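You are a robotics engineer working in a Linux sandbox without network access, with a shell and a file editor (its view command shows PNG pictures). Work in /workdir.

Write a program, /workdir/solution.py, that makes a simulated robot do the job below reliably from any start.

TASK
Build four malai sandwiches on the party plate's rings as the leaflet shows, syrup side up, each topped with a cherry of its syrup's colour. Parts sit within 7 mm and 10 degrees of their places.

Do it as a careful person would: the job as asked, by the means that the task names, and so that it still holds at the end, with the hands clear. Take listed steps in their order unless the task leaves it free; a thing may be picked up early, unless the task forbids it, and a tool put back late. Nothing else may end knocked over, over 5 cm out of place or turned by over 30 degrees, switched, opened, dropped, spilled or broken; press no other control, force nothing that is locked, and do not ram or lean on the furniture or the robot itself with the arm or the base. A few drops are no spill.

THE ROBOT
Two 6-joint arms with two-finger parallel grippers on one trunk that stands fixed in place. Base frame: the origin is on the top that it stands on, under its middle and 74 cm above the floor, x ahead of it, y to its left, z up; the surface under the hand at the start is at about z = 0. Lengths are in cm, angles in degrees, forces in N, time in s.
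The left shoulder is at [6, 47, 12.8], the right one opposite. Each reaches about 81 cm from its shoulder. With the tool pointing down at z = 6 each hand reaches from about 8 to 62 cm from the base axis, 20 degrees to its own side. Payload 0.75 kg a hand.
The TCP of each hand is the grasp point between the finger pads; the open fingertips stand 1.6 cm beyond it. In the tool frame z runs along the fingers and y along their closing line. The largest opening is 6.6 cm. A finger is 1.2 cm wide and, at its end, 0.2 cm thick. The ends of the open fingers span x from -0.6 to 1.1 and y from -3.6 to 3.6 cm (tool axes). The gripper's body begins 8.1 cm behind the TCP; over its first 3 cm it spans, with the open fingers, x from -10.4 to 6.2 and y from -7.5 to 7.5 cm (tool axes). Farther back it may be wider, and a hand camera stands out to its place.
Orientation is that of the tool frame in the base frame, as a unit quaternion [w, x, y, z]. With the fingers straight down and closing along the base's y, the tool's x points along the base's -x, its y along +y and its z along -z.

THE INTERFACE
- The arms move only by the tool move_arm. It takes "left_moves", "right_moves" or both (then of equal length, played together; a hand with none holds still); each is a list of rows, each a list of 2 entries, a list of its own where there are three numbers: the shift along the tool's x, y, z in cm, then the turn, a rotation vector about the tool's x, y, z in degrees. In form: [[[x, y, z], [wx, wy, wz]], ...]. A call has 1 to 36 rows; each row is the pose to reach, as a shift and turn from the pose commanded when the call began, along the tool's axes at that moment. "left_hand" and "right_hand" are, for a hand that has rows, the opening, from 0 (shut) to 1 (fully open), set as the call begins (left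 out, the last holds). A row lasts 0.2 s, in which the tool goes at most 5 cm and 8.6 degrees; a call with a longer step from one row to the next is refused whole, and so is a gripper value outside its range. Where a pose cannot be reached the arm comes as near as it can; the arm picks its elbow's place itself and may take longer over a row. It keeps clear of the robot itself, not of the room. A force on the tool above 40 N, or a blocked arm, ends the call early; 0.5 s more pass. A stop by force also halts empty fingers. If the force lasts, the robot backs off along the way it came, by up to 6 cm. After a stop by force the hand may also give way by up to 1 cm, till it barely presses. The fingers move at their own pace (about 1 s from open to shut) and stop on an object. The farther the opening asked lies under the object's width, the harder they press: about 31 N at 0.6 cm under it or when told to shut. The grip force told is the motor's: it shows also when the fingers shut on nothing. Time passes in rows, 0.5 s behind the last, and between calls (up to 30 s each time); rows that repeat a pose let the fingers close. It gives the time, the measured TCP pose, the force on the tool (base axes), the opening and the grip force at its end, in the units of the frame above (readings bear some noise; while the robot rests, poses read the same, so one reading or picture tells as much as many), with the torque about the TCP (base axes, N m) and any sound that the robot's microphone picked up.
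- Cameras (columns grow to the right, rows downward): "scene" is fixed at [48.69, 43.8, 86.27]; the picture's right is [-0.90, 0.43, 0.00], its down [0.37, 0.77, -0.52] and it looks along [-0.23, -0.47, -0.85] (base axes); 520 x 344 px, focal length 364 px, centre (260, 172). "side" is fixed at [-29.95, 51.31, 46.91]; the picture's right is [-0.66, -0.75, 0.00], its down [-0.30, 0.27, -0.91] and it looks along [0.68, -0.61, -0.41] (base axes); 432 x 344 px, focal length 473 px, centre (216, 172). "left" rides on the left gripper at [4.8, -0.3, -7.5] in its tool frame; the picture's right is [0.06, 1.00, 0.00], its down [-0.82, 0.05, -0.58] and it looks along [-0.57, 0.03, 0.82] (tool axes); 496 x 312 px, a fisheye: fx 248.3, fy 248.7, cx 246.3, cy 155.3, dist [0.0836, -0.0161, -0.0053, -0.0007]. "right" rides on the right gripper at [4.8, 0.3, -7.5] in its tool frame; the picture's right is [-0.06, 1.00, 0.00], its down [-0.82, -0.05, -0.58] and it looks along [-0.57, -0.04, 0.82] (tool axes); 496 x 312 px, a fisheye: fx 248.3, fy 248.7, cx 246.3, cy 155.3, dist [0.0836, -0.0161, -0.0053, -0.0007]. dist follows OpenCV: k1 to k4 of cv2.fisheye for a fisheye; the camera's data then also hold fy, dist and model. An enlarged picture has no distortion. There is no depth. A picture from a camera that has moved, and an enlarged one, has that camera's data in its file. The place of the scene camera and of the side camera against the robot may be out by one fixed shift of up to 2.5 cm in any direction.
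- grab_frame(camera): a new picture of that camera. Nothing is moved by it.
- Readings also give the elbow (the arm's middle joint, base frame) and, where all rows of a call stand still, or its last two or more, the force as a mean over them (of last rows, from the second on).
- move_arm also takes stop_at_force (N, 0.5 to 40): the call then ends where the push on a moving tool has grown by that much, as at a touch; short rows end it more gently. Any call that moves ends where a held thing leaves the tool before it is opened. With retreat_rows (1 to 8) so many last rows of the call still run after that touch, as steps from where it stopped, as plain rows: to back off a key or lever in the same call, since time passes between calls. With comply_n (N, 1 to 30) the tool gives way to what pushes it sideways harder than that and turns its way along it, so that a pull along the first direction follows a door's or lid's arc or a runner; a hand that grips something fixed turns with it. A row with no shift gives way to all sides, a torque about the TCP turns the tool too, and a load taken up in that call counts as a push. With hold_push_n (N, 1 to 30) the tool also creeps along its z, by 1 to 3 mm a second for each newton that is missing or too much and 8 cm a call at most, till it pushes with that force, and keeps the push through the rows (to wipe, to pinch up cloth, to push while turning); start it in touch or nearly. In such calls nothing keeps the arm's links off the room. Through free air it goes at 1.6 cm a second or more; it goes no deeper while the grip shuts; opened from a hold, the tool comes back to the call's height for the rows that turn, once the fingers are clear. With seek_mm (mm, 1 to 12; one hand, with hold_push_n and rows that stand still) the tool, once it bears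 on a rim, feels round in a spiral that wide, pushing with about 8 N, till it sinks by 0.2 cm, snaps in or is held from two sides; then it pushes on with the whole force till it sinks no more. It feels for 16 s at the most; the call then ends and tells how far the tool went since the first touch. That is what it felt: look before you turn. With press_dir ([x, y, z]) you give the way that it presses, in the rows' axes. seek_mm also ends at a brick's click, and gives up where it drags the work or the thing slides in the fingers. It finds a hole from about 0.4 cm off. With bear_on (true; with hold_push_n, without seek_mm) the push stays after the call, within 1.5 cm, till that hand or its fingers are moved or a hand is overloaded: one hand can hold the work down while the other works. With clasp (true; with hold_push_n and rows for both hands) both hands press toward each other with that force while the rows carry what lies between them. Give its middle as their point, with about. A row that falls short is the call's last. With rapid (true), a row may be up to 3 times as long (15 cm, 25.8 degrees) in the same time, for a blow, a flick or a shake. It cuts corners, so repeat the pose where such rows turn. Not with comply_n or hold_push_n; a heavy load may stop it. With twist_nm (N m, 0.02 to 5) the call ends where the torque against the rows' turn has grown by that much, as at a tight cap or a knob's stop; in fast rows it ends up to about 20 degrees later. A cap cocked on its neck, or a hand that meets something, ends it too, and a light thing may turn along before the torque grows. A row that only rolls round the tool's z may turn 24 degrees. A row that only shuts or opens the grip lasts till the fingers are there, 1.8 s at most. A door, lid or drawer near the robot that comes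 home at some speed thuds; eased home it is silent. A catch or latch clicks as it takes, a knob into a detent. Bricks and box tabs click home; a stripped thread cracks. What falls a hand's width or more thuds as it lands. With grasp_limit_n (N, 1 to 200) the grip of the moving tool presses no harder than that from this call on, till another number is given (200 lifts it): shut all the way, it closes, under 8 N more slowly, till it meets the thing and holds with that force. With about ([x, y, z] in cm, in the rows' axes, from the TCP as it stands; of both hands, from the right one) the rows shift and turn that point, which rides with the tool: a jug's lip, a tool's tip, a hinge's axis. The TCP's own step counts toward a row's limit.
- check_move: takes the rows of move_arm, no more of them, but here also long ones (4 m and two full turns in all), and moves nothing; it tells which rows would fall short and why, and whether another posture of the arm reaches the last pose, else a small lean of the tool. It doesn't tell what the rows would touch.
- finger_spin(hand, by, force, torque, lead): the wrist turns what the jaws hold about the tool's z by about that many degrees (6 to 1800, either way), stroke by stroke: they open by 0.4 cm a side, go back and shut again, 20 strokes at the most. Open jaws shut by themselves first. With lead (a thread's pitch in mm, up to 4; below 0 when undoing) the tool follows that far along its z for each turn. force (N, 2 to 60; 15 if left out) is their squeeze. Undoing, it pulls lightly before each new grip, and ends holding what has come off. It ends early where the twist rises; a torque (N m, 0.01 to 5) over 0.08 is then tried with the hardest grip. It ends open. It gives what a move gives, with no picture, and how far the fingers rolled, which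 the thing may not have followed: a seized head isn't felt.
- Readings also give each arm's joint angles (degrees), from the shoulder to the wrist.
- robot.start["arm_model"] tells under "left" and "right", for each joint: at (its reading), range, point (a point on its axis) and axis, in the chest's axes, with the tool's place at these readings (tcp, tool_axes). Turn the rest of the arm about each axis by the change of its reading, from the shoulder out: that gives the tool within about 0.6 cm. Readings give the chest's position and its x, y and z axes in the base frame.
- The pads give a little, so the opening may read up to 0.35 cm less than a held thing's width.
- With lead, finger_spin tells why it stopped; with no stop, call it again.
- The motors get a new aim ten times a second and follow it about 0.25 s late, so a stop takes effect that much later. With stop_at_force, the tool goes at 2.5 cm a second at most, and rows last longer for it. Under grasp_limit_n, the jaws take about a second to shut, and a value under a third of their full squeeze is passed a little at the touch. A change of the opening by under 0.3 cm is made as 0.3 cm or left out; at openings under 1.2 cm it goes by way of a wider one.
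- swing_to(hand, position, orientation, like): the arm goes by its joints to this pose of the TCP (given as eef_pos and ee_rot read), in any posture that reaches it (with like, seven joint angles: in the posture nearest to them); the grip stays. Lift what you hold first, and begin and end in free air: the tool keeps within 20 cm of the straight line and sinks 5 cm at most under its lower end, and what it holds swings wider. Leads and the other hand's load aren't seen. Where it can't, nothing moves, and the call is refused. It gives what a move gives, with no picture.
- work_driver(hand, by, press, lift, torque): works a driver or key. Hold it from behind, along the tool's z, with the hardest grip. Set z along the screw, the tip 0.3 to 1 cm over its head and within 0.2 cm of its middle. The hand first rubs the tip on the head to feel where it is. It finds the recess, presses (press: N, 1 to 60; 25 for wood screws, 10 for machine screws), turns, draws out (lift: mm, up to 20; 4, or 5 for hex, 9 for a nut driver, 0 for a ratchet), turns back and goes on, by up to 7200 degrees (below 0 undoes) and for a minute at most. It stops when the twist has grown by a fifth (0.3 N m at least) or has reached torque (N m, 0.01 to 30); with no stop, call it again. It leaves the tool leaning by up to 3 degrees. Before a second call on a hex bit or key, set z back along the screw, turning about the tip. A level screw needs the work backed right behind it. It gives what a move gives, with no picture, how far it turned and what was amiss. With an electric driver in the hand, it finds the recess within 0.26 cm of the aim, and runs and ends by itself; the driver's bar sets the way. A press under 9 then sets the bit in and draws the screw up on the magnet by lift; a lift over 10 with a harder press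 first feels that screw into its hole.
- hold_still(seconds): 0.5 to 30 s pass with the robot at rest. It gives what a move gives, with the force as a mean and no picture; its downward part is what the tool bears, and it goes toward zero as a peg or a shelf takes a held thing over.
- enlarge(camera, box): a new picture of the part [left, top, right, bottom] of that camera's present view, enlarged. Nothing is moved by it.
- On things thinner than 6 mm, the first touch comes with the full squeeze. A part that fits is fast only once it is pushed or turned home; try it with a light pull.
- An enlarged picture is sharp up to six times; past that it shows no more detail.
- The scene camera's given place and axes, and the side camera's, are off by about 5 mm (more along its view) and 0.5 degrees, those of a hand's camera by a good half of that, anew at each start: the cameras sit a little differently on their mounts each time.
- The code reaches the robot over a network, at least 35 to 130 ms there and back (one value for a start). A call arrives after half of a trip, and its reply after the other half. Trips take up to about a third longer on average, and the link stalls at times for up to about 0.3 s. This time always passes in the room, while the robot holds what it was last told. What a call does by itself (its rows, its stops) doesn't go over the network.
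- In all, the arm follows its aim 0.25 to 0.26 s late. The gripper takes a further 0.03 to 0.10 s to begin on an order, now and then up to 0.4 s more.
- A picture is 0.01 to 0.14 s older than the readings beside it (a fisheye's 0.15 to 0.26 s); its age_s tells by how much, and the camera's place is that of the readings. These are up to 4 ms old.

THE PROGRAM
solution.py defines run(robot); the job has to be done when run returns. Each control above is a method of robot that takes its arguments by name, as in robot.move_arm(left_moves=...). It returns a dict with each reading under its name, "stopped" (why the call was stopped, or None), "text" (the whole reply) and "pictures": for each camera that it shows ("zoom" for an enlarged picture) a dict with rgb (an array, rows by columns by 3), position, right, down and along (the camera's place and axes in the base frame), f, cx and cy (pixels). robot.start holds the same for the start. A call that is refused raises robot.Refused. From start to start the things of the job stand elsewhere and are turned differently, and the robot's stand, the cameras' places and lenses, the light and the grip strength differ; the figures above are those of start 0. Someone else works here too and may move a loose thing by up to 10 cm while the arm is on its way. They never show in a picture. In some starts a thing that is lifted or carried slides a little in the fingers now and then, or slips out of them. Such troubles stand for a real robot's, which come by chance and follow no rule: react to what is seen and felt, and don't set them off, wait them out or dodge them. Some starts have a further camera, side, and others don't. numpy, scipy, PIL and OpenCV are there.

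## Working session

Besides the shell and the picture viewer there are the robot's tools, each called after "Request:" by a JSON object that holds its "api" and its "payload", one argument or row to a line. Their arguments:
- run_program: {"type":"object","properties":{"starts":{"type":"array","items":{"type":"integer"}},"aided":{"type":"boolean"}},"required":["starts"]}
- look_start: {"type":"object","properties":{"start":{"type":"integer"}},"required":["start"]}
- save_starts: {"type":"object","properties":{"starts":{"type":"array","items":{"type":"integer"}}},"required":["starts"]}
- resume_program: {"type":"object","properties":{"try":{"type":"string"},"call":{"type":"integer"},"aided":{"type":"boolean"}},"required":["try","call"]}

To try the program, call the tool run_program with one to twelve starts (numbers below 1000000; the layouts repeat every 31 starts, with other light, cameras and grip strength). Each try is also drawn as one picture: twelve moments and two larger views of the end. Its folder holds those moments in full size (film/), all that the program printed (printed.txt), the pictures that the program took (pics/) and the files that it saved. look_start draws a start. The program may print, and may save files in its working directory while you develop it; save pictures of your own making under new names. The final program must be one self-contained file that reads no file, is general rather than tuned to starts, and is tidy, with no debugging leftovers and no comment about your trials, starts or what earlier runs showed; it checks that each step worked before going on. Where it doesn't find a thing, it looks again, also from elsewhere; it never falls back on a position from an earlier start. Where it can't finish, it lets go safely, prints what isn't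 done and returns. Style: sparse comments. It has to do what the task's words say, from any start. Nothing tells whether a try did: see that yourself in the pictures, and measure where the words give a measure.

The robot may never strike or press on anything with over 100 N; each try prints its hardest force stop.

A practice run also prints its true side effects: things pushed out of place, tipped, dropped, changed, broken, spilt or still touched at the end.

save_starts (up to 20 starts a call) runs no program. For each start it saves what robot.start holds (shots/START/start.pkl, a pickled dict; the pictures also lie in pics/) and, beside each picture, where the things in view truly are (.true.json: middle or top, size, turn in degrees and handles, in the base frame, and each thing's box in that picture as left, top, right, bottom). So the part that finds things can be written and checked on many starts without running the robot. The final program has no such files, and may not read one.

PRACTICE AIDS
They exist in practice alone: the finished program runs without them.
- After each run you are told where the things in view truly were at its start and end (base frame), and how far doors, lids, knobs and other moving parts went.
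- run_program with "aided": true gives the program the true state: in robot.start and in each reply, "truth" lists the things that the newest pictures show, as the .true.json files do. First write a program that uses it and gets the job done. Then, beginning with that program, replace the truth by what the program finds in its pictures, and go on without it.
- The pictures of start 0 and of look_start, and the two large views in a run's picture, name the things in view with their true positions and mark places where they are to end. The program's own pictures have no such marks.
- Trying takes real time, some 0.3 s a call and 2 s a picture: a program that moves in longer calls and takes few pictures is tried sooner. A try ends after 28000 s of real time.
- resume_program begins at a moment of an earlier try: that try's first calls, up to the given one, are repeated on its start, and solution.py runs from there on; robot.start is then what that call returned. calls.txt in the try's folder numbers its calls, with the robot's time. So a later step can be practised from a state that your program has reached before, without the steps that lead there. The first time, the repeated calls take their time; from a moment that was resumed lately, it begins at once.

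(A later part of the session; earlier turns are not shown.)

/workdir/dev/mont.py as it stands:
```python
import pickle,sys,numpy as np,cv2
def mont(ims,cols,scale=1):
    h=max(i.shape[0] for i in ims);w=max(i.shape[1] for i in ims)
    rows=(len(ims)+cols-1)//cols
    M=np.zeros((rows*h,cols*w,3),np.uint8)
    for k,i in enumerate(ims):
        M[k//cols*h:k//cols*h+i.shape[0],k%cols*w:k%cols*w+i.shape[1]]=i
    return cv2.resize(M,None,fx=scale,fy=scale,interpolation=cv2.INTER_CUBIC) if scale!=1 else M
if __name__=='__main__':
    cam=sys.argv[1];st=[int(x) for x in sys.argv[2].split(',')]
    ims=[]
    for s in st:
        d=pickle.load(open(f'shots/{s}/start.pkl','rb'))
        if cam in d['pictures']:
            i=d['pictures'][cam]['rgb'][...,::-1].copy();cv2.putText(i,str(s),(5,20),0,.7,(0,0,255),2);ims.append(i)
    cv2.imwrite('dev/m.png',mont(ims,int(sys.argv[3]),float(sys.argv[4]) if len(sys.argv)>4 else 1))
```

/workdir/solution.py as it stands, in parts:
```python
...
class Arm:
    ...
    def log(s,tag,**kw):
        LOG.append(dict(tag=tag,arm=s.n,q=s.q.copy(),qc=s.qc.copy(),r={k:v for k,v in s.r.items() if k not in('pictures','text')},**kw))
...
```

Request:
{"api": "run_program", "payload": {
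  "starts": [31,34,36,38,41,44,47,50,52,55,58,61],
  "aided": true
}}

```text
start 31: the program ran to its end; ended at 119 s after 106 calls; force stops 0; side effects: none; picture: runs/006_start31/film.png
truly, at the start (base frame, cm): party plate middle [31.4, -8.2, 0.9], turned -3.0 degrees; red syrup round middle [25.7, 28.8, 1.0], turned -90.0 degrees; malai cheese disc middle [24.3, -35.9, 0.9], turned -101.0 degrees; small white bread round middle [42.7, 28.8, 1.0], turned -90.0 degrees; red candied cherry middle [29.2, 13.2, 1.2], turned -90.0 degrees; green syrup round middle [34.2, 28.8, 1.0], turned -90.0 degrees; malai cheese disc middle [34.2, -42.8, 0.9], turned -90.0 degrees; small white bread round middle [42.7, 20.2, 1.0], turned -90.0 degrees; green candied cherry middle [38.2, 13.2, 1.2], turned -90.0 degrees; red syrup round middle [34.2, 20.2, 1.0], turned -90.0 degrees; malai cheese disc middle [34.2, -34.2, 0.9], turned -90.0 degrees; small white bread round middle [42.7, -42.8, 1.0], turned -90.0 degrees; red candied cherry middle [38.2, -27.2, 1.2], turned -90.0 degrees; green syrup round middle [25.7, 20.2, 1.0], turned -90.0 degrees; malai cheese disc middle [14.2, -30.5, 0.5], turned -55.0 degrees; small white bread round middle [42.7, -34.2, 1.0], turned -90.0 degrees
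truly, at the end (base frame, cm): party plate middle [31.4, -8.2, 0.9], turned -3.0 degrees; red syrup round middle [25.7, 28.8, 1.0], turned -90.0 degrees; malai cheese disc middle [24.3, -35.9, 0.9], turned -101.0 degrees; small white bread round middle [44.1, 26.2, 1.0], turned -90.0 degrees; red candied cherry middle [29.2, 13.2, 1.2], turned -90.0 degrees; green syrup round middle [34.2, 28.8, 1.0], turned -90.0 degrees; malai cheese disc middle [34.2, -42.8, 0.9], turned -90.0 degrees; small white bread round middle [42.7, 20.2, 1.0], turned -90.0 degrees; green candied cherry middle [38.2, 13.2, 1.2], turned -90.0 degrees; red syrup round middle [34.2, 20.2, 1.0], turned -90.0 degrees; malai cheese disc middle [34.2, -34.2, 0.9], turned -90.0 degrees; small white bread round middle [42.7, -42.8, 1.0], turned -90.0 degrees; red candied cherry middle [38.2, -27.2, 1.2], turned -90.0 degrees; green syrup round middle [25.7, 20.2, 1.0], turned -90.0 degrees; malai cheese disc middle [14.2, -30.5, 0.5], turned -55.0 degrees; small white bread round middle [42.7, -34.2, 1.0], turned -90.0 degrees

start 34: the program crashed; ended at 93 s after 78 calls; force stops 0; side effects: none; picture: runs/006_start34/film.png
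truly, at the start (base frame, cm): party plate middle [33.1, -10.1, 0.9], turned 85.0 degrees; red syrup round middle [26.5, 27.5, 1.0], turned -91.0 degrees; malai cheese disc middle [25.0, -36.5, 0.9], turned -18.0 degrees; small white bread round middle [43.5, 27.2, 1.0], turned -91.0 degrees; red candied cherry middle [29.8, 11.8, 1.2], turned -91.0 degrees; green syrup round middle [35.0, 27.3, 1.0], turned -91.0 degrees; malai cheese disc middle [34.6, -45.1, 0.9], turned -91.0 degrees; small white bread round middle [43.3, 18.6, 1.0], turned -91.0 degrees; green candied cherry middle [38.8, 11.7, 1.2], turned -91.0 degrees; red syrup round middle [34.8, 18.7, 1.0], turned -91.0 degrees; malai cheese disc middle [34.8, -36.5, 0.9], turned -91.0 degrees; small white bread round middle [43.1, -45.3, 1.0], turned -91.0 degrees; red candied cherry middle [38.9, -29.6, 1.2], turned -91.0 degrees; green syrup round middle [26.3, 18.9, 1.0], turned -91.0 degrees; malai cheese disc middle [6.6, -28.4, 0.5], turned 131.0 degrees; small white bread round middle [43.2, -36.7, 1.0], turned -91.0 degrees
truly, at the end (base frame, cm): party plate middle [33.1, -10.1, 0.9], turned 85.0 degrees; red syrup round middle [26.5, 27.5, 1.0], turned -91.0 degrees; malai cheese disc middle [25.0, -36.5, 0.9], turned -18.0 degrees; small white bread round middle [43.5, 27.2, 1.0], turned -91.0 degrees; red candied cherry middle [29.8, 11.8, 1.2], turned -91.0 degrees; green syrup round middle [35.0, 27.3, 1.0], turned -91.0 degrees; malai cheese disc middle [34.6, -45.1, 0.9], turned -91.0 degrees; small white bread round middle [43.3, 18.6, 1.0], turned -91.0 degrees; green candied cherry middle [38.8, 11.7, 1.2], turned -91.0 degrees; red syrup round middle [34.8, 18.7, 1.0], turned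 -91.0 degrees; malai cheese disc middle [34.8, -36.5, 0.9], turned -91.0 degrees; small white bread round middle [43.1, -45.3, 1.0], turned -91.0 degrees; red candied cherry middle [38.9, -29.6, 1.2], turned -91.0 degrees; green syrup round middle [26.3, 18.9, 1.0], turned -91.0 degrees; malai cheese disc middle [6.6, -28.4, 0.5], turned 131.0 degrees; small white bread round middle [43.2, -36.7, 1.0], turned -91.0 degrees
r [ 24.  -36.5  10. ] err [-14.65   6.13  -0.89] [-0.15  0.28 50.33] dq [-60.8   5.3  -4.8  -0.4  -0.1   1.9] qerr [48.81 -9.2   6.38  0.86  2.91 -2.19] stopped in row 7 (right hand): the arm was blocked (upper arm on something outside); the commanded pose is now the measured one []
Traceback (most recent call last):
  File "solution.py", line 82, in run
    A.go([c[0],c[1],5.2],R);A.pic();A.pic([156,0,336,180])
    ~~~~^^^^^^^^^^^^^^^^^^^
  File "solution.py", line 56, in go
    s.read(s.robot.move_arm(**{s.n+'_moves':rows},**kw));s.cp,s.cR,s.qc=cp,cR,q+off
           ~~~~~~~~~~~~~~~~^^^^^^^^^^^^^^^^^^^^^^^^^^^^
Refused: row 1 steps farther than a row can; nothing moved

start 36: the program ran to its end; ended at 118 s after 106 calls; force stops 0; side effects: none; picture: runs/006_start36/film.png
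truly, at the start (base frame, cm): party plate middle [34.9, -6.5, 0.9], turned 11.0 degrees; red syrup round middle [25.7, 28.8, 1.0], turned -90.0 degrees; malai cheese disc middle [25.7, -42.8, 0.9], turned -90.0 degrees; small white bread round middle [42.7, 28.8, 1.0], turned -90.0 degrees; red candied cherry middle [29.2, 13.2, 1.2], turned -90.0 degrees; green syrup round middle [34.2, 28.8, 1.0], turned -90.0 degrees; malai cheese disc middle [34.2, -42.8, 0.9], turned -90.0 degrees; small white bread round middle [42.7, 20.2, 1.0], turned -90.0 degrees; green candied cherry middle [38.2, 13.2, 1.2], turned -90.0 degrees; red syrup round middle [34.2, 20.2, 1.0], turned -90.0 degrees; malai cheese disc middle [34.2, -34.2, 0.9], turned -90.0 degrees; small white bread round middle [42.7, -42.8, 1.0], turned -90.0 degrees; red candied cherry middle [38.2, -27.2, 1.2], turned -90.0 degrees; green syrup round middle [25.7, 20.2, 1.0], turned -90.0 degrees; malai cheese disc middle [14.2, -30.9, 0.5], turned 89.0 degrees; small white bread round middle [42.7, -34.2, 1.0], turned -90.0 degrees
truly, at the end (base frame, cm): party plate middle [34.9, -6.5, 0.9], turned 11.0 degrees; red syrup round middle [25.7, 28.8, 1.0], turned -90.0 degrees; malai cheese disc middle [25.7, -42.8, 0.9], turned -90.0 degrees; small white bread round middle [42.7, 28.8, 1.0], turned -90.0 degrees; red candied cherry middle [29.2, 13.2, 1.2], turned -90.0 degrees; green syrup round middle [34.2, 28.8, 1.0], turned -90.0 degrees; malai cheese disc middle [34.2, -42.8, 0.9], turned -90.0 degrees; small white bread round middle [42.7, 20.2, 1.0], turned -90.0 degrees; green candied cherry middle [38.2, 13.2, 1.2], turned -90.0 degrees; red syrup round middle [34.2, 20.2, 1.0], turned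 -90.0 degrees; malai cheese disc middle [34.2, -34.2, 0.9], turned -90.0 degrees; small white bread round middle [42.7, -42.8, 1.0], turned -90.0 degrees; red candied cherry middle [38.2, -27.2, 1.2], turned -90.0 degrees; green syrup round middle [25.7, 20.2, 1.0], turned -90.0 degrees; malai cheese disc middle [14.2, -30.9, 0.5], turned 89.0 degrees; small white bread round middle [42.7, -34.2, 1.0], turned -90.0 degrees

start 38: the program ran to its end; ended at 120 s after 106 calls; force stops 0; side effects: none; picture: runs/006_start38/film.png
truly, at the start (base frame, cm): party plate middle [31.7, -7.6, 0.9], turned -100.0 degrees; red syrup round middle [22.9, 27.7, 1.0], turned -79.0 degrees; malai cheese disc middle [17.5, -26.8, 0.5], turned -90.0 degrees; small white bread round middle [39.5, 31.1, 1.0], turned -79.0 degrees; red candied cherry middle [29.4, 13.1, 1.2], turned -79.0 degrees; green syrup round middle [31.2, 29.4, 1.0], turned -79.0 degrees; malai cheese disc middle [34.2, -42.8, 0.9], turned -90.0 degrees; small white bread round middle [41.2, 22.6, 1.0], turned -79.0 degrees; green candied cherry middle [38.2, 14.9, 1.2], turned -79.0 degrees; red syrup round middle [32.9, 20.9, 1.0], turned -79.0 degrees; malai cheese disc middle [34.2, -34.2, 0.9], turned -90.0 degrees; small white bread round middle [42.7, -42.8, 1.0], turned -90.0 degrees; red candied cherry middle [38.2, -27.2, 1.2], turned -90.0 degrees; green syrup round middle [24.6, 19.3, 1.0], turned -79.0 degrees; malai cheese disc middle [25.7, -34.2, 0.9], turned -90.0 degrees; small white bread round middle [42.7, -34.2, 1.0], turned -90.0 degrees
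truly, at the end (base frame, cm): party plate middle [31.7, -7.6, 0.9], turned -100.0 degrees; red syrup round middle [22.9, 27.7, 1.0], turned -79.0 degrees; malai cheese disc middle [17.5, -26.8, 0.5], turned -90.0 degrees; small white bread round middle [39.5, 31.1, 1.0], turned -79.0 degrees; red candied cherry middle [29.4, 13.1, 1.2], turned -79.0 degrees; green syrup round middle [31.2, 29.4, 1.0], turned -79.0 degrees; malai cheese disc middle [34.2, -42.8, 0.9], turned -90.0 degrees; small white bread round middle [41.2, 22.6, 1.0], turned -79.0 degrees; green candied cherry middle [38.2, 14.9, 1.2], turned -79.0 degrees; red syrup round middle [32.9, 20.9, 1.0], turned -79.0 degrees; malai cheese disc middle [34.2, -34.2, 0.9], turned -90.0 degrees; small white bread round middle [42.7, -42.8, 1.0], turned -90.0 degrees; red candied cherry middle [38.2, -27.2, 1.2], turned -90.0 degrees; green syrup round middle [24.6, 19.3, 1.0], turned -79.0 degrees; malai cheese disc middle [25.7, -34.2, 0.9], turned -90.0 degrees; small white bread round middle [42.7, -34.2, 1.0], turned -90.0 degrees

start 41: the program crashed; ended at 83 s after 72 calls; force stops 0; side effects: none; picture: runs/006_start41/film.png
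truly, at the start (base frame, cm): party plate middle [30.6, -7.7, 0.9], turned -92.0 degrees; red syrup round middle [25.7, 28.8, 1.0], turned -90.0 degrees; malai cheese disc middle [25.7, -42.8, 0.9], turned -90.0 degrees; small white bread round middle [42.7, 28.8, 1.0], turned -90.0 degrees; red candied cherry middle [29.2, 13.2, 1.2], turned -90.0 degrees; green syrup round middle [34.2, 28.8, 1.0], turned -90.0 degrees; malai cheese disc middle [34.2, -42.8, 0.9], turned -90.0 degrees; small white bread round middle [42.7, 20.2, 1.0], turned -90.0 degrees; green candied cherry middle [38.2, 13.2, 1.2], turned -90.0 degrees; red syrup round middle [34.2, 20.2, 1.0], turned -90.0 degrees; malai cheese disc middle [34.2, -34.2, 0.9], turned -90.0 degrees; small white bread round middle [42.7, -42.8, 1.0], turned -90.0 degrees; red candied cherry middle [38.2, -27.2, 1.2], turned -90.0 degrees; green syrup round middle [25.7, 20.2, 1.0], turned -90.0 degrees; malai cheese disc middle [3.8, -29.2, 0.5], turned 38.0 degrees; small white bread round middle [42.7, -34.2, 1.0], turned -90.0 degrees
truly, at the end (base frame, cm): party plate middle [30.6, -7.7, 0.9], turned -92.0 degrees; red syrup round middle [25.7, 28.8, 1.0], turned -90.0 degrees; malai cheese disc middle [25.7, -42.8, 0.9], turned -90.0 degrees; small white bread round middle [42.7, 28.8, 1.0], turned -90.0 degrees; red candied cherry middle [29.2, 13.2, 1.2], turned -90.0 degrees; green syrup round middle [34.2, 28.8, 1.0], turned -90.0 degrees; malai cheese disc middle [34.2, -42.8, 0.9], turned -90.0 degrees; small white bread round middle [42.7, 20.2, 1.0], turned -90.0 degrees; green candied cherry middle [38.2, 13.2, 1.2], turned -90.0 degrees; red syrup round middle [34.2, 20.2, 1.0], turned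 -90.0 degrees; malai cheese disc middle [34.2, -34.2, 0.9], turned -90.0 degrees; small white bread round middle [42.7, -42.8, 1.0], turned -90.0 degrees; red candied cherry middle [38.2, -27.2, 1.2], turned -90.0 degrees; green syrup round middle [25.7, 20.2, 1.0], turned -90.0 degrees; malai cheese disc middle [3.8, -29.2, 0.5], turned 38.0 degrees; small white bread round middle [42.7, -34.2, 1.0], turned -90.0 degrees
r [ 24.7 -42.8  10. ] err [-18.42  11.22  -0.81] [-0.22  0.04 41.25] dq [-99.9  -2.7  -0.3  12.8  -4.1 -57.5] qerr [ 90.74  -4.86   3.87 -12.     8.11  54.2 ] stopped in row 7 (right hand): the arm was blocked (upper arm on something outside); the commanded pose is now the measured one []
Traceback (most recent call last):
  File "solution.py", line 82, in run
    A.go([c[0],c[1],5.2],R);A.pic();A.pic([156,0,336,180])
    ~~~~^^^^^^^^^^^^^^^^^^^
  File "solution.py", line 56, in go
    s.read(s.robot.move_arm(**{s.n+'_moves':rows},**kw));s.cp,s.cR,s.qc=cp,cR,q+off
           ~~~~~~~~~~~~~~~~^^^^^^^^^^^^^^^^^^^^^^^^^^^^
Refused: row 1 steps farther than a row can; nothing moved

start 44: the program ran to its end; ended at 120 s after 106 calls; force stops 0; side effects: none; picture: runs/006_start44/film.png
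truly, at the start (base frame, cm): party plate middle [29.5, -5.5, 0.9], turned 180.0 degrees; red syrup round middle [25.3, 29.2, 1.0], turned -88.0 degrees; malai cheese disc middle [15.4, -31.3, 0.5], turned 123.0 degrees; small white bread round middle [42.2, 29.9, 1.0], turned -88.0 degrees; red candied cherry middle [29.4, 13.8, 1.2], turned -88.0 degrees; green syrup round middle [33.8, 29.6, 1.0], turned -88.0 degrees; malai cheese disc middle [34.2, -42.8, 0.9], turned -90.0 degrees; small white bread round middle [42.6, 21.3, 1.0], turned -88.0 degrees; green candied cherry middle [38.4, 14.2, 1.2], turned -88.0 degrees; red syrup round middle [34.1, 21.0, 1.0], turned -88.0 degrees; malai cheese disc middle [34.2, -34.2, 0.9], turned -90.0 degrees; small white bread round middle [42.7, -42.8, 1.0], turned -90.0 degrees; red candied cherry middle [38.2, -27.2, 1.2], turned -90.0 degrees; green syrup round middle [25.6, 20.6, 1.0], turned -88.0 degrees; malai cheese disc middle [25.1, -44.8, 0.9], turned -180.0 degrees; small white bread round middle [42.7, -34.2, 1.0], turned -90.0 degrees
truly, at the end (base frame, cm): party plate middle [29.5, -5.5, 0.9], turned 180.0 degrees; red syrup round middle [25.3, 29.2, 1.0], turned -88.0 degrees; malai cheese disc middle [15.4, -31.3, 0.5], turned 123.0 degrees; small white bread round middle [42.2, 29.9, 1.0], turned -88.0 degrees; red candied cherry middle [29.4, 13.8, 1.2], turned -88.0 degrees; green syrup round middle [33.8, 29.6, 1.0], turned -88.0 degrees; malai cheese disc middle [34.2, -42.8, 0.9], turned -90.0 degrees; small white bread round middle [42.6, 21.3, 1.0], turned -88.0 degrees; green candied cherry middle [38.4, 14.2, 1.2], turned -88.0 degrees; red syrup round middle [34.1, 21.0, 1.0],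 turned -88.0 degrees; malai cheese disc middle [34.2, -34.2, 0.9], turned -90.0 degrees; small white bread round middle [42.7, -42.8, 1.0], turned -90.0 degrees; red candied cherry middle [38.2, -27.2, 1.2], turned -90.0 degrees; green syrup round middle [25.6, 20.6, 1.0], turned -88.0 degrees; malai cheese disc middle [25.1, -44.8, 0.9], turned -180.0 degrees; small white bread round middle [42.7, -34.2, 1.0], turned -90.0 degrees

start 47: the program crashed; ended at 96 s after 88 calls; force stops 0; side effects: none; picture: runs/006_start47/film.png
truly, at the start (base frame, cm): party plate middle [33.3, -7.4, 0.9], turned -93.0 degrees; red syrup round middle [24.7, 26.7, 1.0], turned -86.0 degrees; malai cheese disc middle [24.5, -38.6, 0.9], turned 86.0 degrees; small white bread round middle [41.7, 28.0, 1.0], turned -86.0 degrees; red candied cherry middle [29.4, 11.4, 1.2], turned -86.0 degrees; green syrup round middle [33.2, 27.3, 1.0], turned -86.0 degrees; malai cheese disc middle [35.4, -42.3, 0.9], turned -89.0 degrees; small white bread round middle [42.3, 19.4, 1.0], turned -86.0 degrees; green candied cherry middle [38.4, 12.1, 1.2], turned -86.0 degrees; red syrup round middle [33.8, 18.8, 1.0], turned -86.0 degrees; malai cheese disc middle [35.3, -33.7, 0.9], turned -89.0 degrees; small white bread round middle [43.9, -42.2, 1.0], turned -89.0 degrees; red candied cherry middle [39.2, -26.6, 1.2], turned -89.0 degrees; green syrup round middle [25.4, 18.1, 1.0], turned -86.0 degrees; malai cheese disc middle [16.6, -37.6, 0.5], turned -9.0 degrees; small white bread round middle [43.8, -33.6, 1.0], turned -89.0 degrees
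truly, at the end (base frame, cm): party plate middle [33.3, -7.4, 0.9], turned -93.0 degrees; red syrup round middle [24.7, 26.7, 1.0], turned -86.0 degrees; malai cheese disc middle [24.5, -38.6, 0.9], turned 86.0 degrees; small white bread round middle [41.7, 28.0, 1.0], turned -86.0 degrees; red candied cherry middle [29.4, 11.4, 1.2], turned -86.0 degrees; green syrup round middle [33.2, 27.3, 1.0], turned -86.0 degrees; malai cheese disc middle [35.4, -42.3, 0.9], turned -89.0 degrees; small white bread round middle [42.3, 19.4, 1.0], turned -86.0 degrees; green candied cherry middle [38.4, 12.1, 1.2], turned -86.0 degrees; red syrup round middle [33.8, 18.8, 1.0], turned -86.0 degrees; malai cheese disc middle [35.3, -33.7, 0.9], turned -89.0 degrees; small white bread round middle [43.9, -42.2, 1.0], turned -89.0 degrees; red candied cherry middle [39.2, -26.6, 1.2], turned -89.0 degrees; green syrup round middle [25.4, 18.1, 1.0], turned -86.0 degrees; malai cheese disc middle [16.6, -37.6, 0.5], turned -9.0 degrees; small white bread round middle [43.8, -33.6, 1.0], turned -89.0 degrees
r [ 15.6 -37.6  10. ] err [ 1.14 -1.01 -0.24] [-0.48  0.91 -4.62] dq [ 43.2 -38.4  20.1  -5.4  19.8  22. ] qerr [-8.33  1.52 -0.17  1.32 -0.8  -4.03] stopped in row 13 (right hand): the arm was blocked (upper arm on something outside); the commanded pose is now the measured one []
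r [ 16.6 -37.6   5.2] err [ 1.2  -1.5   0.57] [-1.08  1.32 -8.09] dq [  3.3   6.    7.5  -1.1 -14.5   0.5] qerr [-7.96  0.94 -1.84  0.41  2.58 -0.32]  []
r [ 15.6 -37.6   9. ] err [ 1.35 -1.23  0.72] [-0.79  1.05 -7.95] dq [13.  -7.8 -3.7 -0.8 10.3  4.2] qerr [-8.35  1.48 -2.08  0.52  1.81 -0.76]  []
r [ 42.8 -33.6  10. ] err [ 1.68 -4.89 -0.06] [-0.93  1.42 -7.59] dq [-22.4  54.7 -41.9  -1.  -14.1   0.5] qerr [-7.32  1.34 -1.83 -0.34  2.18  0.15]  []
r [ 43.8 -33.6   5.2] err [ 1.35 -5.   -0.1 ] [-1.11  1.65 -7.96] dq [  6.7   4.9   4.1  -0.6 -10.6   0.7] qerr [-7.05  0.93 -1.4  -0.62  2.52  0.97]  []
r [ 42.8 -33.6   9. ] err [ 1.77 -4.93  0.03] [-1.3   1.18 -7.41] dq [ 7.7 -6.3  0.2  1.3  4.1 -1.5] qerr [-7.21  1.31 -1.98 -0.85  2.26  0.32]  []
Traceback (most recent call last):
  File "solution.py", line 81, in run
    A.go([c[0]-1,c[1],10],R);A.pic()
    ~~~~^^^^^^^^^^^^^^^^^^^^
  File "solution.py", line 56, in go
    s.read(s.robot.move_arm(**{s.n+'_moves':rows},**kw));s.cp,s.cR,s.qc=cp,cR,q+off
           ~~~~~~~~~~~~~~~~^^^^^^^^^^^^^^^^^^^^^^^^^^^^
Refused: row 1 steps farther than a row can; nothing moved

start 50: the program ran to its end; ended at 119 s after 106 calls; force stops 0; side effects: none; picture: runs/006_start50/film.png
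truly, at the start (base frame, cm): party plate middle [36.1, -6.5, 0.9], turned -84.0 degrees; red syrup round middle [25.4, 29.7, 1.0], turned -86.0 degrees; malai cheese disc middle [11.9, -28.8, 0.5], turned -55.0 degrees; small white bread round middle [42.3, 30.9, 1.0], turned -86.0 degrees; red candied cherry middle [30.0, 14.4, 1.2], turned -86.0 degrees; green syrup round middle [33.8, 30.3, 1.0], turned -86.0 degrees; malai cheese disc middle [34.2, -42.8, 0.9], turned -90.0 degrees; small white bread round middle [43.0, 22.4, 1.0], turned -86.0 degrees; green candied cherry middle [39.0, 15.0, 1.2], turned -86.0 degrees; red syrup round middle [34.5, 21.7, 1.0], turned -86.0 degrees; malai cheese disc middle [34.2, -34.2, 0.9], turned -90.0 degrees; small white bread round middle [42.7, -42.8, 1.0], turned -90.0 degrees; red candied cherry middle [38.2, -27.2, 1.2], turned -90.0 degrees; green syrup round middle [26.0, 21.1, 1.0], turned -86.0 degrees; malai cheese disc middle [25.7, -34.2, 0.9], turned -90.0 degrees; small white bread round middle [42.7, -34.2, 1.0], turned -90.0 degrees
truly, at the end (base frame, cm): party plate middle [36.1, -6.5, 0.9], turned -84.0 degrees; red syrup round middle [25.4, 29.7, 1.0], turned -86.0 degrees; malai cheese disc middle [11.9, -28.8, 0.5], turned -55.0 degrees; small white bread round middle [42.3, 30.9, 1.0], turned -86.0 degrees; red candied cherry middle [30.0, 14.4, 1.2], turned -86.0 degrees; green syrup round middle [33.8, 30.3, 1.0], turned -86.0 degrees; malai cheese disc middle [34.2, -42.8, 0.9], turned -90.0 degrees; small white bread round middle [43.0, 22.4, 1.0], turned -86.0 degrees; green candied cherry middle [39.0, 15.0, 1.2], turned -86.0 degrees; red syrup round middle [34.5, 21.7, 1.0],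 turned -86.0 degrees; malai cheese disc middle [34.2, -34.2, 0.9], turned -90.0 degrees; small white bread round middle [42.7, -42.8, 1.0], turned -90.0 degrees; red candied cherry middle [38.2, -27.2, 1.2], turned -90.0 degrees; green syrup round middle [26.0, 21.1, 1.0], turned -86.0 degrees; malai cheese disc middle [25.7, -34.2, 0.9], turned -90.0 degrees; small white bread round middle [42.7, -34.2, 1.0], turned -90.0 degrees

start 52: the program crashed; ended at 83 s after 72 calls; force stops 0; side effects: none; picture: runs/006_start52/film.png
truly, at the start (base frame, cm): party plate middle [26.1, -1.5, 0.9], turned -90.0 degrees; red syrup round middle [21.4, 33.7, 1.0], turned -92.0 degrees; malai cheese disc middle [20.8, -35.3, 0.9], turned -91.0 degrees; small white bread round middle [38.4, 33.1, 1.0], turned -92.0 degrees; red candied cherry middle [24.3, 18.0, 1.2], turned -92.0 degrees; green syrup round middle [29.9, 33.4, 1.0], turned -92.0 degrees; malai cheese disc middle [29.3, -35.4, 0.9], turned -91.0 degrees; small white bread round middle [38.1, 24.5, 1.0], turned -92.0 degrees; green candied cherry middle [33.3, 17.7, 1.2], turned -92.0 degrees; red syrup round middle [29.6, 24.8, 1.0], turned -92.0 degrees; malai cheese disc middle [29.4, -26.8, 0.9], turned -91.0 degrees; small white bread round middle [37.8, -35.5, 1.0], turned -91.0 degrees; red candied cherry middle [33.5, -19.9, 1.2], turned -91.0 degrees; green syrup round middle [21.1, 25.1, 1.0], turned -92.0 degrees; malai cheese disc middle [7.2, -24.7, 0.5], turned 129.0 degrees; small white bread round middle [37.9, -26.9, 1.0], turned -91.0 degrees
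truly, at the end (base frame, cm): party plate middle [26.1, -1.5, 0.9], turned -90.0 degrees; red syrup round middle [21.4, 33.7, 1.0], turned -92.0 degrees; malai cheese disc middle [20.8, -35.3, 0.9], turned -91.0 degrees; small white bread round middle [38.4, 33.1, 1.0], turned -92.0 degrees; red candied cherry middle [24.3, 18.0, 1.2], turned -92.0 degrees; green syrup round middle [29.9, 33.4, 1.0], turned -92.0 degrees; malai cheese disc middle [29.3, -35.4, 0.9], turned -91.0 degrees; small white bread round middle [38.1, 24.5, 1.0], turned -92.0 degrees; green candied cherry middle [33.3, 17.7, 1.2], turned -92.0 degrees; red syrup round middle [29.6, 24.8, 1.0], turned -92.0 degrees; malai cheese disc middle [29.4, -26.8, 0.9], turned -91.0 degrees; small white bread round middle [37.8, -35.5, 1.0], turned -91.0 degrees; red candied cherry middle [33.5, -19.9, 1.2], turned -91.0 degrees; green syrup round middle [21.1, 25.1, 1.0], turned -92.0 degrees; malai cheese disc middle [7.2, -24.7, 0.5], turned 129.0 degrees; small white bread round middle [37.9, -26.9, 1.0], turned -91.0 degrees
r [ 19.8 -35.3  10. ] err [-12.36   9.2   -0.91] [-0.15  0.44 28.08] dq [-53.7 -12.6   5.1   7.1   5.3 -26.9] qerr [50.18  9.91 -3.45 -6.46 -3.98 25.8 ] stopped in row 5 (right hand): the arm was blocked (upper arm on something outside); the commanded pose is now the measured one []
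Traceback (most recent call last):
  File "solution.py", line 82, in run
    A.go([c[0],c[1],5.2],R);A.pic();A.pic([156,0,336,180])
    ~~~~^^^^^^^^^^^^^^^^^^^
  File "solution.py", line 56, in go
    s.read(s.robot.move_arm(**{s.n+'_moves':rows},**kw));s.cp,s.cR,s.qc=cp,cR,q+off
           ~~~~~~~~~~~~~~~~^^^^^^^^^^^^^^^^^^^^^^^^^^^^
Refused: row 1 steps farther than a row can; nothing moved

start 55: the program ran to its end; ended at 115 s after 106 calls; force stops 0; side effects: none; picture: runs/006_start55/film.png
truly, at the start (base frame, cm): party plate middle [33.8, -7.9, 0.9], turned -173.0 degrees; red syrup round middle [26.5, 29.6, 1.0], turned -91.0 degrees; malai cheese disc middle [25.7, -42.8, 0.9], turned -90.0 degrees; small white bread round middle [43.5, 29.3, 1.0], turned -91.0 degrees; red candied cherry middle [29.7, 13.9, 1.2], turned -91.0 degrees; green syrup round middle [35.0, 29.4, 1.0], turned -91.0 degrees; malai cheese disc middle [34.2, -42.8, 0.9], turned -90.0 degrees; small white bread round middle [43.3, 20.7, 1.0], turned -91.0 degrees; green candied cherry middle [38.7, 13.8, 1.2], turned -91.0 degrees; red syrup round middle [34.8, 20.8, 1.0], turned -91.0 degrees; malai cheese disc middle [34.2, -34.2, 0.9], turned -90.0 degrees; small white bread round middle [42.7, -42.8, 1.0], turned -90.0 degrees; red candied cherry middle [38.2, -27.2, 1.2], turned -90.0 degrees; green syrup round middle [26.4, 21.0, 1.0], turned -91.0 degrees; malai cheese disc middle [15.9, -31.7, 0.5], turned 126.0 degrees; small white bread round middle [42.7, -34.2, 1.0], turned -90.0 degrees
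truly, at the end (base frame, cm): party plate middle [33.8, -7.9, 0.9], turned -173.0 degrees; red syrup round middle [28.6, 27.4, 1.0], turned -92.0 degrees; malai cheese disc middle [25.7, -42.8, 0.9], turned -90.0 degrees; small white bread round middle [43.5, 29.3, 1.0], turned -91.0 degrees; red candied cherry middle [29.7, 13.9, 1.2], turned -91.0 degrees; green syrup round middle [35.0, 29.4, 1.0], turned -91.0 degrees; malai cheese disc middle [34.2, -42.8, 0.9], turned -90.0 degrees; small white bread round middle [43.3, 20.7, 1.0], turned -91.0 degrees; green candied cherry middle [38.7, 13.8, 1.2], turned -91.0 degrees; red syrup round middle [34.8, 20.8, 1.0], turned -91.0 degrees; malai cheese disc middle [34.2, -34.2, 0.9], turned -90.0 degrees; small white bread round middle [42.7, -42.8, 1.0], turned -90.0 degrees; red candied cherry middle [38.2, -27.2, 1.2], turned -90.0 degrees; green syrup round middle [26.4, 21.0, 1.0], turned -91.0 degrees; malai cheese disc middle [15.9, -31.7, 0.5], turned 126.0 degrees; small white bread round middle [42.7, -34.2, 1.0], turned -90.0 degrees

start 58: the program ran to its end; ended at 119 s after 106 calls; force stops 0; side effects: none; picture: runs/006_start58/film.png
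truly, at the start (base frame, cm): party plate middle [34.4, -4.8, 0.9], turned -98.0 degrees; red syrup round middle [26.8, 31.1, 1.0], turned -93.0 degrees; malai cheese disc middle [12.3, -30.3, 0.5], turned 119.0 degrees; small white bread round middle [43.7, 30.2, 1.0], turned -93.0 degrees; red candied cherry middle [29.5, 15.3, 1.2], turned -93.0 degrees; green syrup round middle [35.3, 30.7, 1.0], turned -93.0 degrees; malai cheese disc middle [34.2, -42.8, 0.9], turned -90.0 degrees; small white bread round middle [43.3, 21.6, 1.0], turned -93.0 degrees; green candied cherry middle [38.4, 14.9, 1.2], turned -93.0 degrees; red syrup round middle [34.8, 22.1, 1.0], turned -93.0 degrees; malai cheese disc middle [34.2, -34.2, 0.9], turned -90.0 degrees; small white bread round middle [42.7, -42.8, 1.0], turned -90.0 degrees; red candied cherry middle [38.2, -27.2, 1.2], turned -90.0 degrees; green syrup round middle [26.3, 22.5, 1.0], turned -93.0 degrees; malai cheese disc middle [23.9, -31.7, 0.9], turned -170.0 degrees; small white bread round middle [42.7, -34.2, 1.0], turned -90.0 degrees
truly, at the end (base frame, cm): party plate middle [34.4, -4.8, 0.9], turned -98.0 degrees; red syrup round middle [26.8, 31.1, 1.0], turned -93.0 degrees; malai cheese disc middle [12.3, -30.3, 0.5], turned 119.0 degrees; small white bread round middle [43.7, 30.2, 1.0], turned -93.0 degrees; red candied cherry middle [29.5, 15.3, 1.2], turned -93.0 degrees; green syrup round middle [35.3, 30.7, 1.0], turned -93.0 degrees; malai cheese disc middle [34.2, -42.8, 0.9], turned -90.0 degrees; small white bread round middle [43.3, 21.6, 1.0], turned -93.0 degrees; green candied cherry middle [38.4, 14.9, 1.2], turned -93.0 degrees; red syrup round middle [34.8, 22.1, 1.0],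 turned -93.0 degrees; malai cheese disc middle [34.2, -34.2, 0.9], turned -90.0 degrees; small white bread round middle [42.7, -42.8, 1.0], turned -90.0 degrees; red candied cherry middle [38.2, -27.2, 1.2], turned -90.0 degrees; green syrup round middle [26.3, 22.5, 1.0], turned -93.0 degrees; malai cheese disc middle [23.9, -31.7, 0.9], turned -170.0 degrees; small white bread round middle [42.7, -34.2, 1.0], turned -90.0 degrees

start 61: the program ran to its end; ended at 125 s after 106 calls; force stops 0; side effects: none; picture: runs/006_start61/film.png
truly, at the start (base frame, cm): party plate middle [33.0, -6.5, 0.9], turned -91.0 degrees; red syrup round middle [25.7, 26.8, 1.0], turned -90.0 degrees; malai cheese disc middle [25.7, -42.8, 0.9], turned -90.0 degrees; small white bread round middle [42.7, 26.8, 1.0], turned -90.0 degrees; red candied cherry middle [29.2, 11.2, 1.2], turned -90.0 degrees; green syrup round middle [34.2, 26.8, 1.0], turned -90.0 degrees; malai cheese disc middle [34.2, -42.8, 0.9], turned -90.0 degrees; small white bread round middle [42.7, 18.2, 1.0], turned -90.0 degrees; green candied cherry middle [38.2, 11.2, 1.2], turned -90.0 degrees; red syrup round middle [34.2, 18.2, 1.0], turned -90.0 degrees; malai cheese disc middle [34.2, -34.2, 0.9], turned -90.0 degrees; small white bread round middle [42.7, -42.8, 1.0], turned -90.0 degrees; red candied cherry middle [38.2, -27.2, 1.2], turned -90.0 degrees; green syrup round middle [25.7, 18.2, 1.0], turned -90.0 degrees; malai cheese disc middle [17.4, -36.4, 0.5], turned 129.0 degrees; small white bread round middle [42.7, -34.2, 1.0], turned -90.0 degrees
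truly, at the end (base frame, cm): party plate middle [33.0, -6.5, 0.9], turned -91.0 degrees; red syrup round middle [25.7, 26.8, 1.0], turned -90.0 degrees; malai cheese disc middle [25.7, -42.8, 0.9], turned -90.0 degrees; small white bread round middle [42.7, 26.8, 1.0], turned -90.0 degrees; red candied cherry middle [29.2, 11.2, 1.2], turned -90.0 degrees; green syrup round middle [34.2, 26.8, 1.0], turned -90.0 degrees; malai cheese disc middle [34.2, -42.8, 0.9], turned -90.0 degrees; small white bread round middle [42.7, 18.2, 1.0], turned -90.0 degrees; green candied cherry middle [38.2, 11.2, 1.2], turned -90.0 degrees; red syrup round middle [34.2, 18.2, 1.0], turned -90.0 degrees; malai cheese disc middle [34.2, -34.2, 0.9], turned -90.0 degrees; small white bread round middle [42.7, -42.8, 1.0], turned -90.0 degrees; red candied cherry middle [38.2, -27.2, 1.2], turned -90.0 degrees; green syrup round middle [25.7, 18.2, 1.0], turned -90.0 degrees; malai cheese disc middle [17.4, -36.4, 0.5], turned 129.0 degrees; small white bread round middle [42.7, -34.2, 1.0], turned -90.0 degrees
] [-0.29  0.39 -0.62] dq [ 32.1 -34.5  20.5  -6.3  18.4  32.3] qerr [-2.52  1.14 -0.33  0.51 -0.73 -1.96] stopped in row 12 (right hand): the arm was blocked (upper arm on something outside); the commanded pose is now the measured one []
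r [ 17.4 -36.4   5.2] err [0.48 0.17 0.56] [-0.23  0.52 -1.19] dq [ -1.9   6.7   7.1  -1.7 -14.5   1.1] qerr [-1.55  0.91 -1.75  0.71  1.2  -0.97]  []
r [ 16.4 -36.4   9. ] err [0.67 0.29 0.73] [-0.01  0.43 -1.05] dq [ 5.9 -7.9 -3.4  0.3 11.5  2.5] qerr [-2.47  1.44 -2.1   0.77  0.58 -1.83]  []
r [ 24.7 -42.8  10. ] err [0.56 0.23 0.57] [-0.01  0.51 -0.75] dq [-42.2   6.7  -3.5   8.1  -7.9 -37.2] qerr [ 0.36  1.41 -1.98 -0.14  1.12  1.13]  []
r [ 25.7 -42.8   5.2] err [0.44 0.07 0.51] [-0.25  0.74 -0.78] dq [ -1.4   7.8   7.3  -0.3 -15.7  -1.1] qerr [ 0.16  0.79 -1.84 -0.28  1.87  1.03]  []
r [ 24.7 -42.8   9. ] err [0.57 0.29 0.67] [-0.14  0.27 -0.54] dq [ 0.9 -9.  -1.9  0.7 10.1 -0.8] qerr [ 0.76  1.15 -2.05 -0.42  1.27  1.43]  []
r [ 41.7 -42.8  10. ] err [ 0.54 -0.21  0.48] [-0.09  0.52 -1.04] dq [ -8.   32.9 -28.1   0.1  -5.1  -0.7] qerr [-0.34  0.77 -2.02 -0.15  1.82  0.67]  []
r [ 41.7 -34.2  10. ] err [ 0.65 -0.11  0.35] [-0.07  0.64 -1.03] dq [14.1  2.3 -4.4 -2.9  1.9 11.3] qerr [-0.55  1.04 -2.16  0.25  1.76  0.19]  []
r [ 42.7 -34.2   5.2] err [ 0.7  -0.22  0.33] [-0.12  0.52 -1.5 ] dq [ -0.1   5.3   4.5  -1.2 -10.5   0.6] qerr [-0.61  0.86 -2.07  0.08  1.82  0.67]  []
r [ 37.2 -27.2  10. ] err [ 0.74 -0.01  0.41] [ 0.07  0.1  -0.56] dq [ 11.4  -3.8   3.    3.8  -1.5 -14.4] qerr [-0.71  0.75 -1.78  0.24  1.07 -0.32]  []
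r [ 38.2 -27.2   5.2] err [ 0.67 -0.23  0.25] [-0.33  0.36 -0.71] dq [ -0.3   5.6   4.5  -0.4 -10.2  -0.1] qerr [-0.8   0.65 -1.57  0.01  1.39 -0.17]  []
r [ 37.2 -27.2   9. ] err [0.88 0.03 0.43] [ 0.17  0.48 -1.12] dq [ 1.8 -6.1 -0.1  0.1  5.7  0.8] qerr [-0.88  1.07 -2.32  0.54  1.55 -0.09]  []
r [ 27.45 -14.82  15.  ] err [0.88 0.25 0.41] [-0.26  0.25 -0.77] dq [ 23.5   6.4 -20.9   2.7  29.  -10.8] qerr [-0.89  1.34 -2.6   0.06  1.61 -0.13]  []
r [ 28.56 -13.16   9.  ] err [0.92 0.09 0.45] [-0.26  0.32 -0.89] dq [  0.9  -2.6  17.9  -0.1 -30.6   0.1] qerr [-1.07  0.81 -2.12  0.21  1.71 -0.29]  []
r [ 29.67 -11.49   8.  ] err [0.86 0.14 0.46] [-0.31  0.56 -1.04] dq [  4.9   4.7  -3.4 -10.9   1.2  40.1] qerr [-1.04  0.9  -2.4   0.7   2.   -0.65]  []
r [ 22. -36.  20.] err [0.61 0.12 0.45] [-0.34  0.34 -0.8 ] dq [-24.6 -43.4  20.5  10.1  34.5  -4.7] qerr [-0.62  1.45 -1.82 -0.09  0.84  0.19]  []
```

```bash
cd /workdir; python3 - <<'E'
import sys,pickle,cv2,glob;sys.path.insert(0,'dev')
from cam import *
np.set_printoptions(precision=1,suppress=True,linewidth=200)
for f in sorted(glob.glob('runs/006*/log.pkl')):
    st,L=pickle.load(open(f,'rb'))
    G=[l for l in L if l['tag']=='go' and l['arm']=='right']
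    e=min(G,key=lambda l:l['r']['right_elbow'][1])
    print(f,e['r']['right_elbow'],e['r']['right_eef_pos'],np.degrees(e['q']),e['r']['stopped'])
    for l in G:
        if l['r']['stopped']:print('   STOP',l['r']['right_elbow'],l['r']['right_eef_pos'],np.degrees(l['q']),l['r']['right_contact_force'])
E
ls runs/006_start41/film; python3 -c "
import cv2,sys,glob
sys.path.insert(0,'dev')
from mont import mont
ims=[cv2.imread(sorted(glob.glob(f'runs/006_start{s}/film/*'))[-1]) for s in (34,41,52,47)]+[cv2.imread(f'shots/{s}/pics/000_scene.png') for s in (20,21)]
cv2.imwrite('dev/m.png',mont(ims,3))"
```

```text
runs/006_start31/log.pkl [3.62, -55.8, 41.99] [8.09, -26.88, 21.99] [ 74.7 -28.4 119.1   9.5  92.1  75. ] None
runs/006_start36/log.pkl [0.11, -61.89, 38.92] [13.11, -30.92, 10.11] [ 68.4 -42.8 151.2  -2.4  56.8   7.8] None
runs/006_start38/log.pkl [3.7, -55.7, 42.0] [8.03, -26.82, 21.95] [ 75.  -28.4 119.2   9.4  92.   75.1] None
runs/006_start44/log.pkl [3.6, -55.81, 42.01] [8.05, -26.92, 21.93] [ 74.9 -28.6 119.4   9.4  91.9  75.1] None
runs/006_start50/log.pkl [2.7, -61.11, 39.7] [10.78, -28.79, 10.02] [ 77.  -39.4 149.8  -2.   54.7   7.3] None
runs/006_start55/log.pkl [3.6, -55.8, 42.02] [8.05, -26.89, 21.97] [ 74.7 -28.5 119.2   9.6  92.1  75. ] None
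runs/006_start58/log.pkl [4.72, -61.27, 39.79] [11.36, -30.27, 9.93] [ 84.8 -39.1 149.8 -12.7  59.9  53.8] None
runs/006_start61/log.pkl [-3.5, -61.8, 37.79] [16.89, -36.48, 9.91] [ 57.6 -46.3 152.9 -11.4  63.5  48.5] stopped in row 12 (right hand): the arm was blocked (upper arm on something outside); the commanded pose is now the measured one
   STOP [-3.5, -61.8, 37.79] [16.89, -36.48, 9.91] [ 57.6 -46.3 152.9 -11.4  63.5  48.5] [-0.8, 0.3, -0.7]
00_0s.png
01_6s.png
02_18s.png
03_23s.png
04_29s.png
05_34s.png
06_45s.png
07_51s.png
08_62s.png
09_67s.png
10_83s.png
11_83s.png
```

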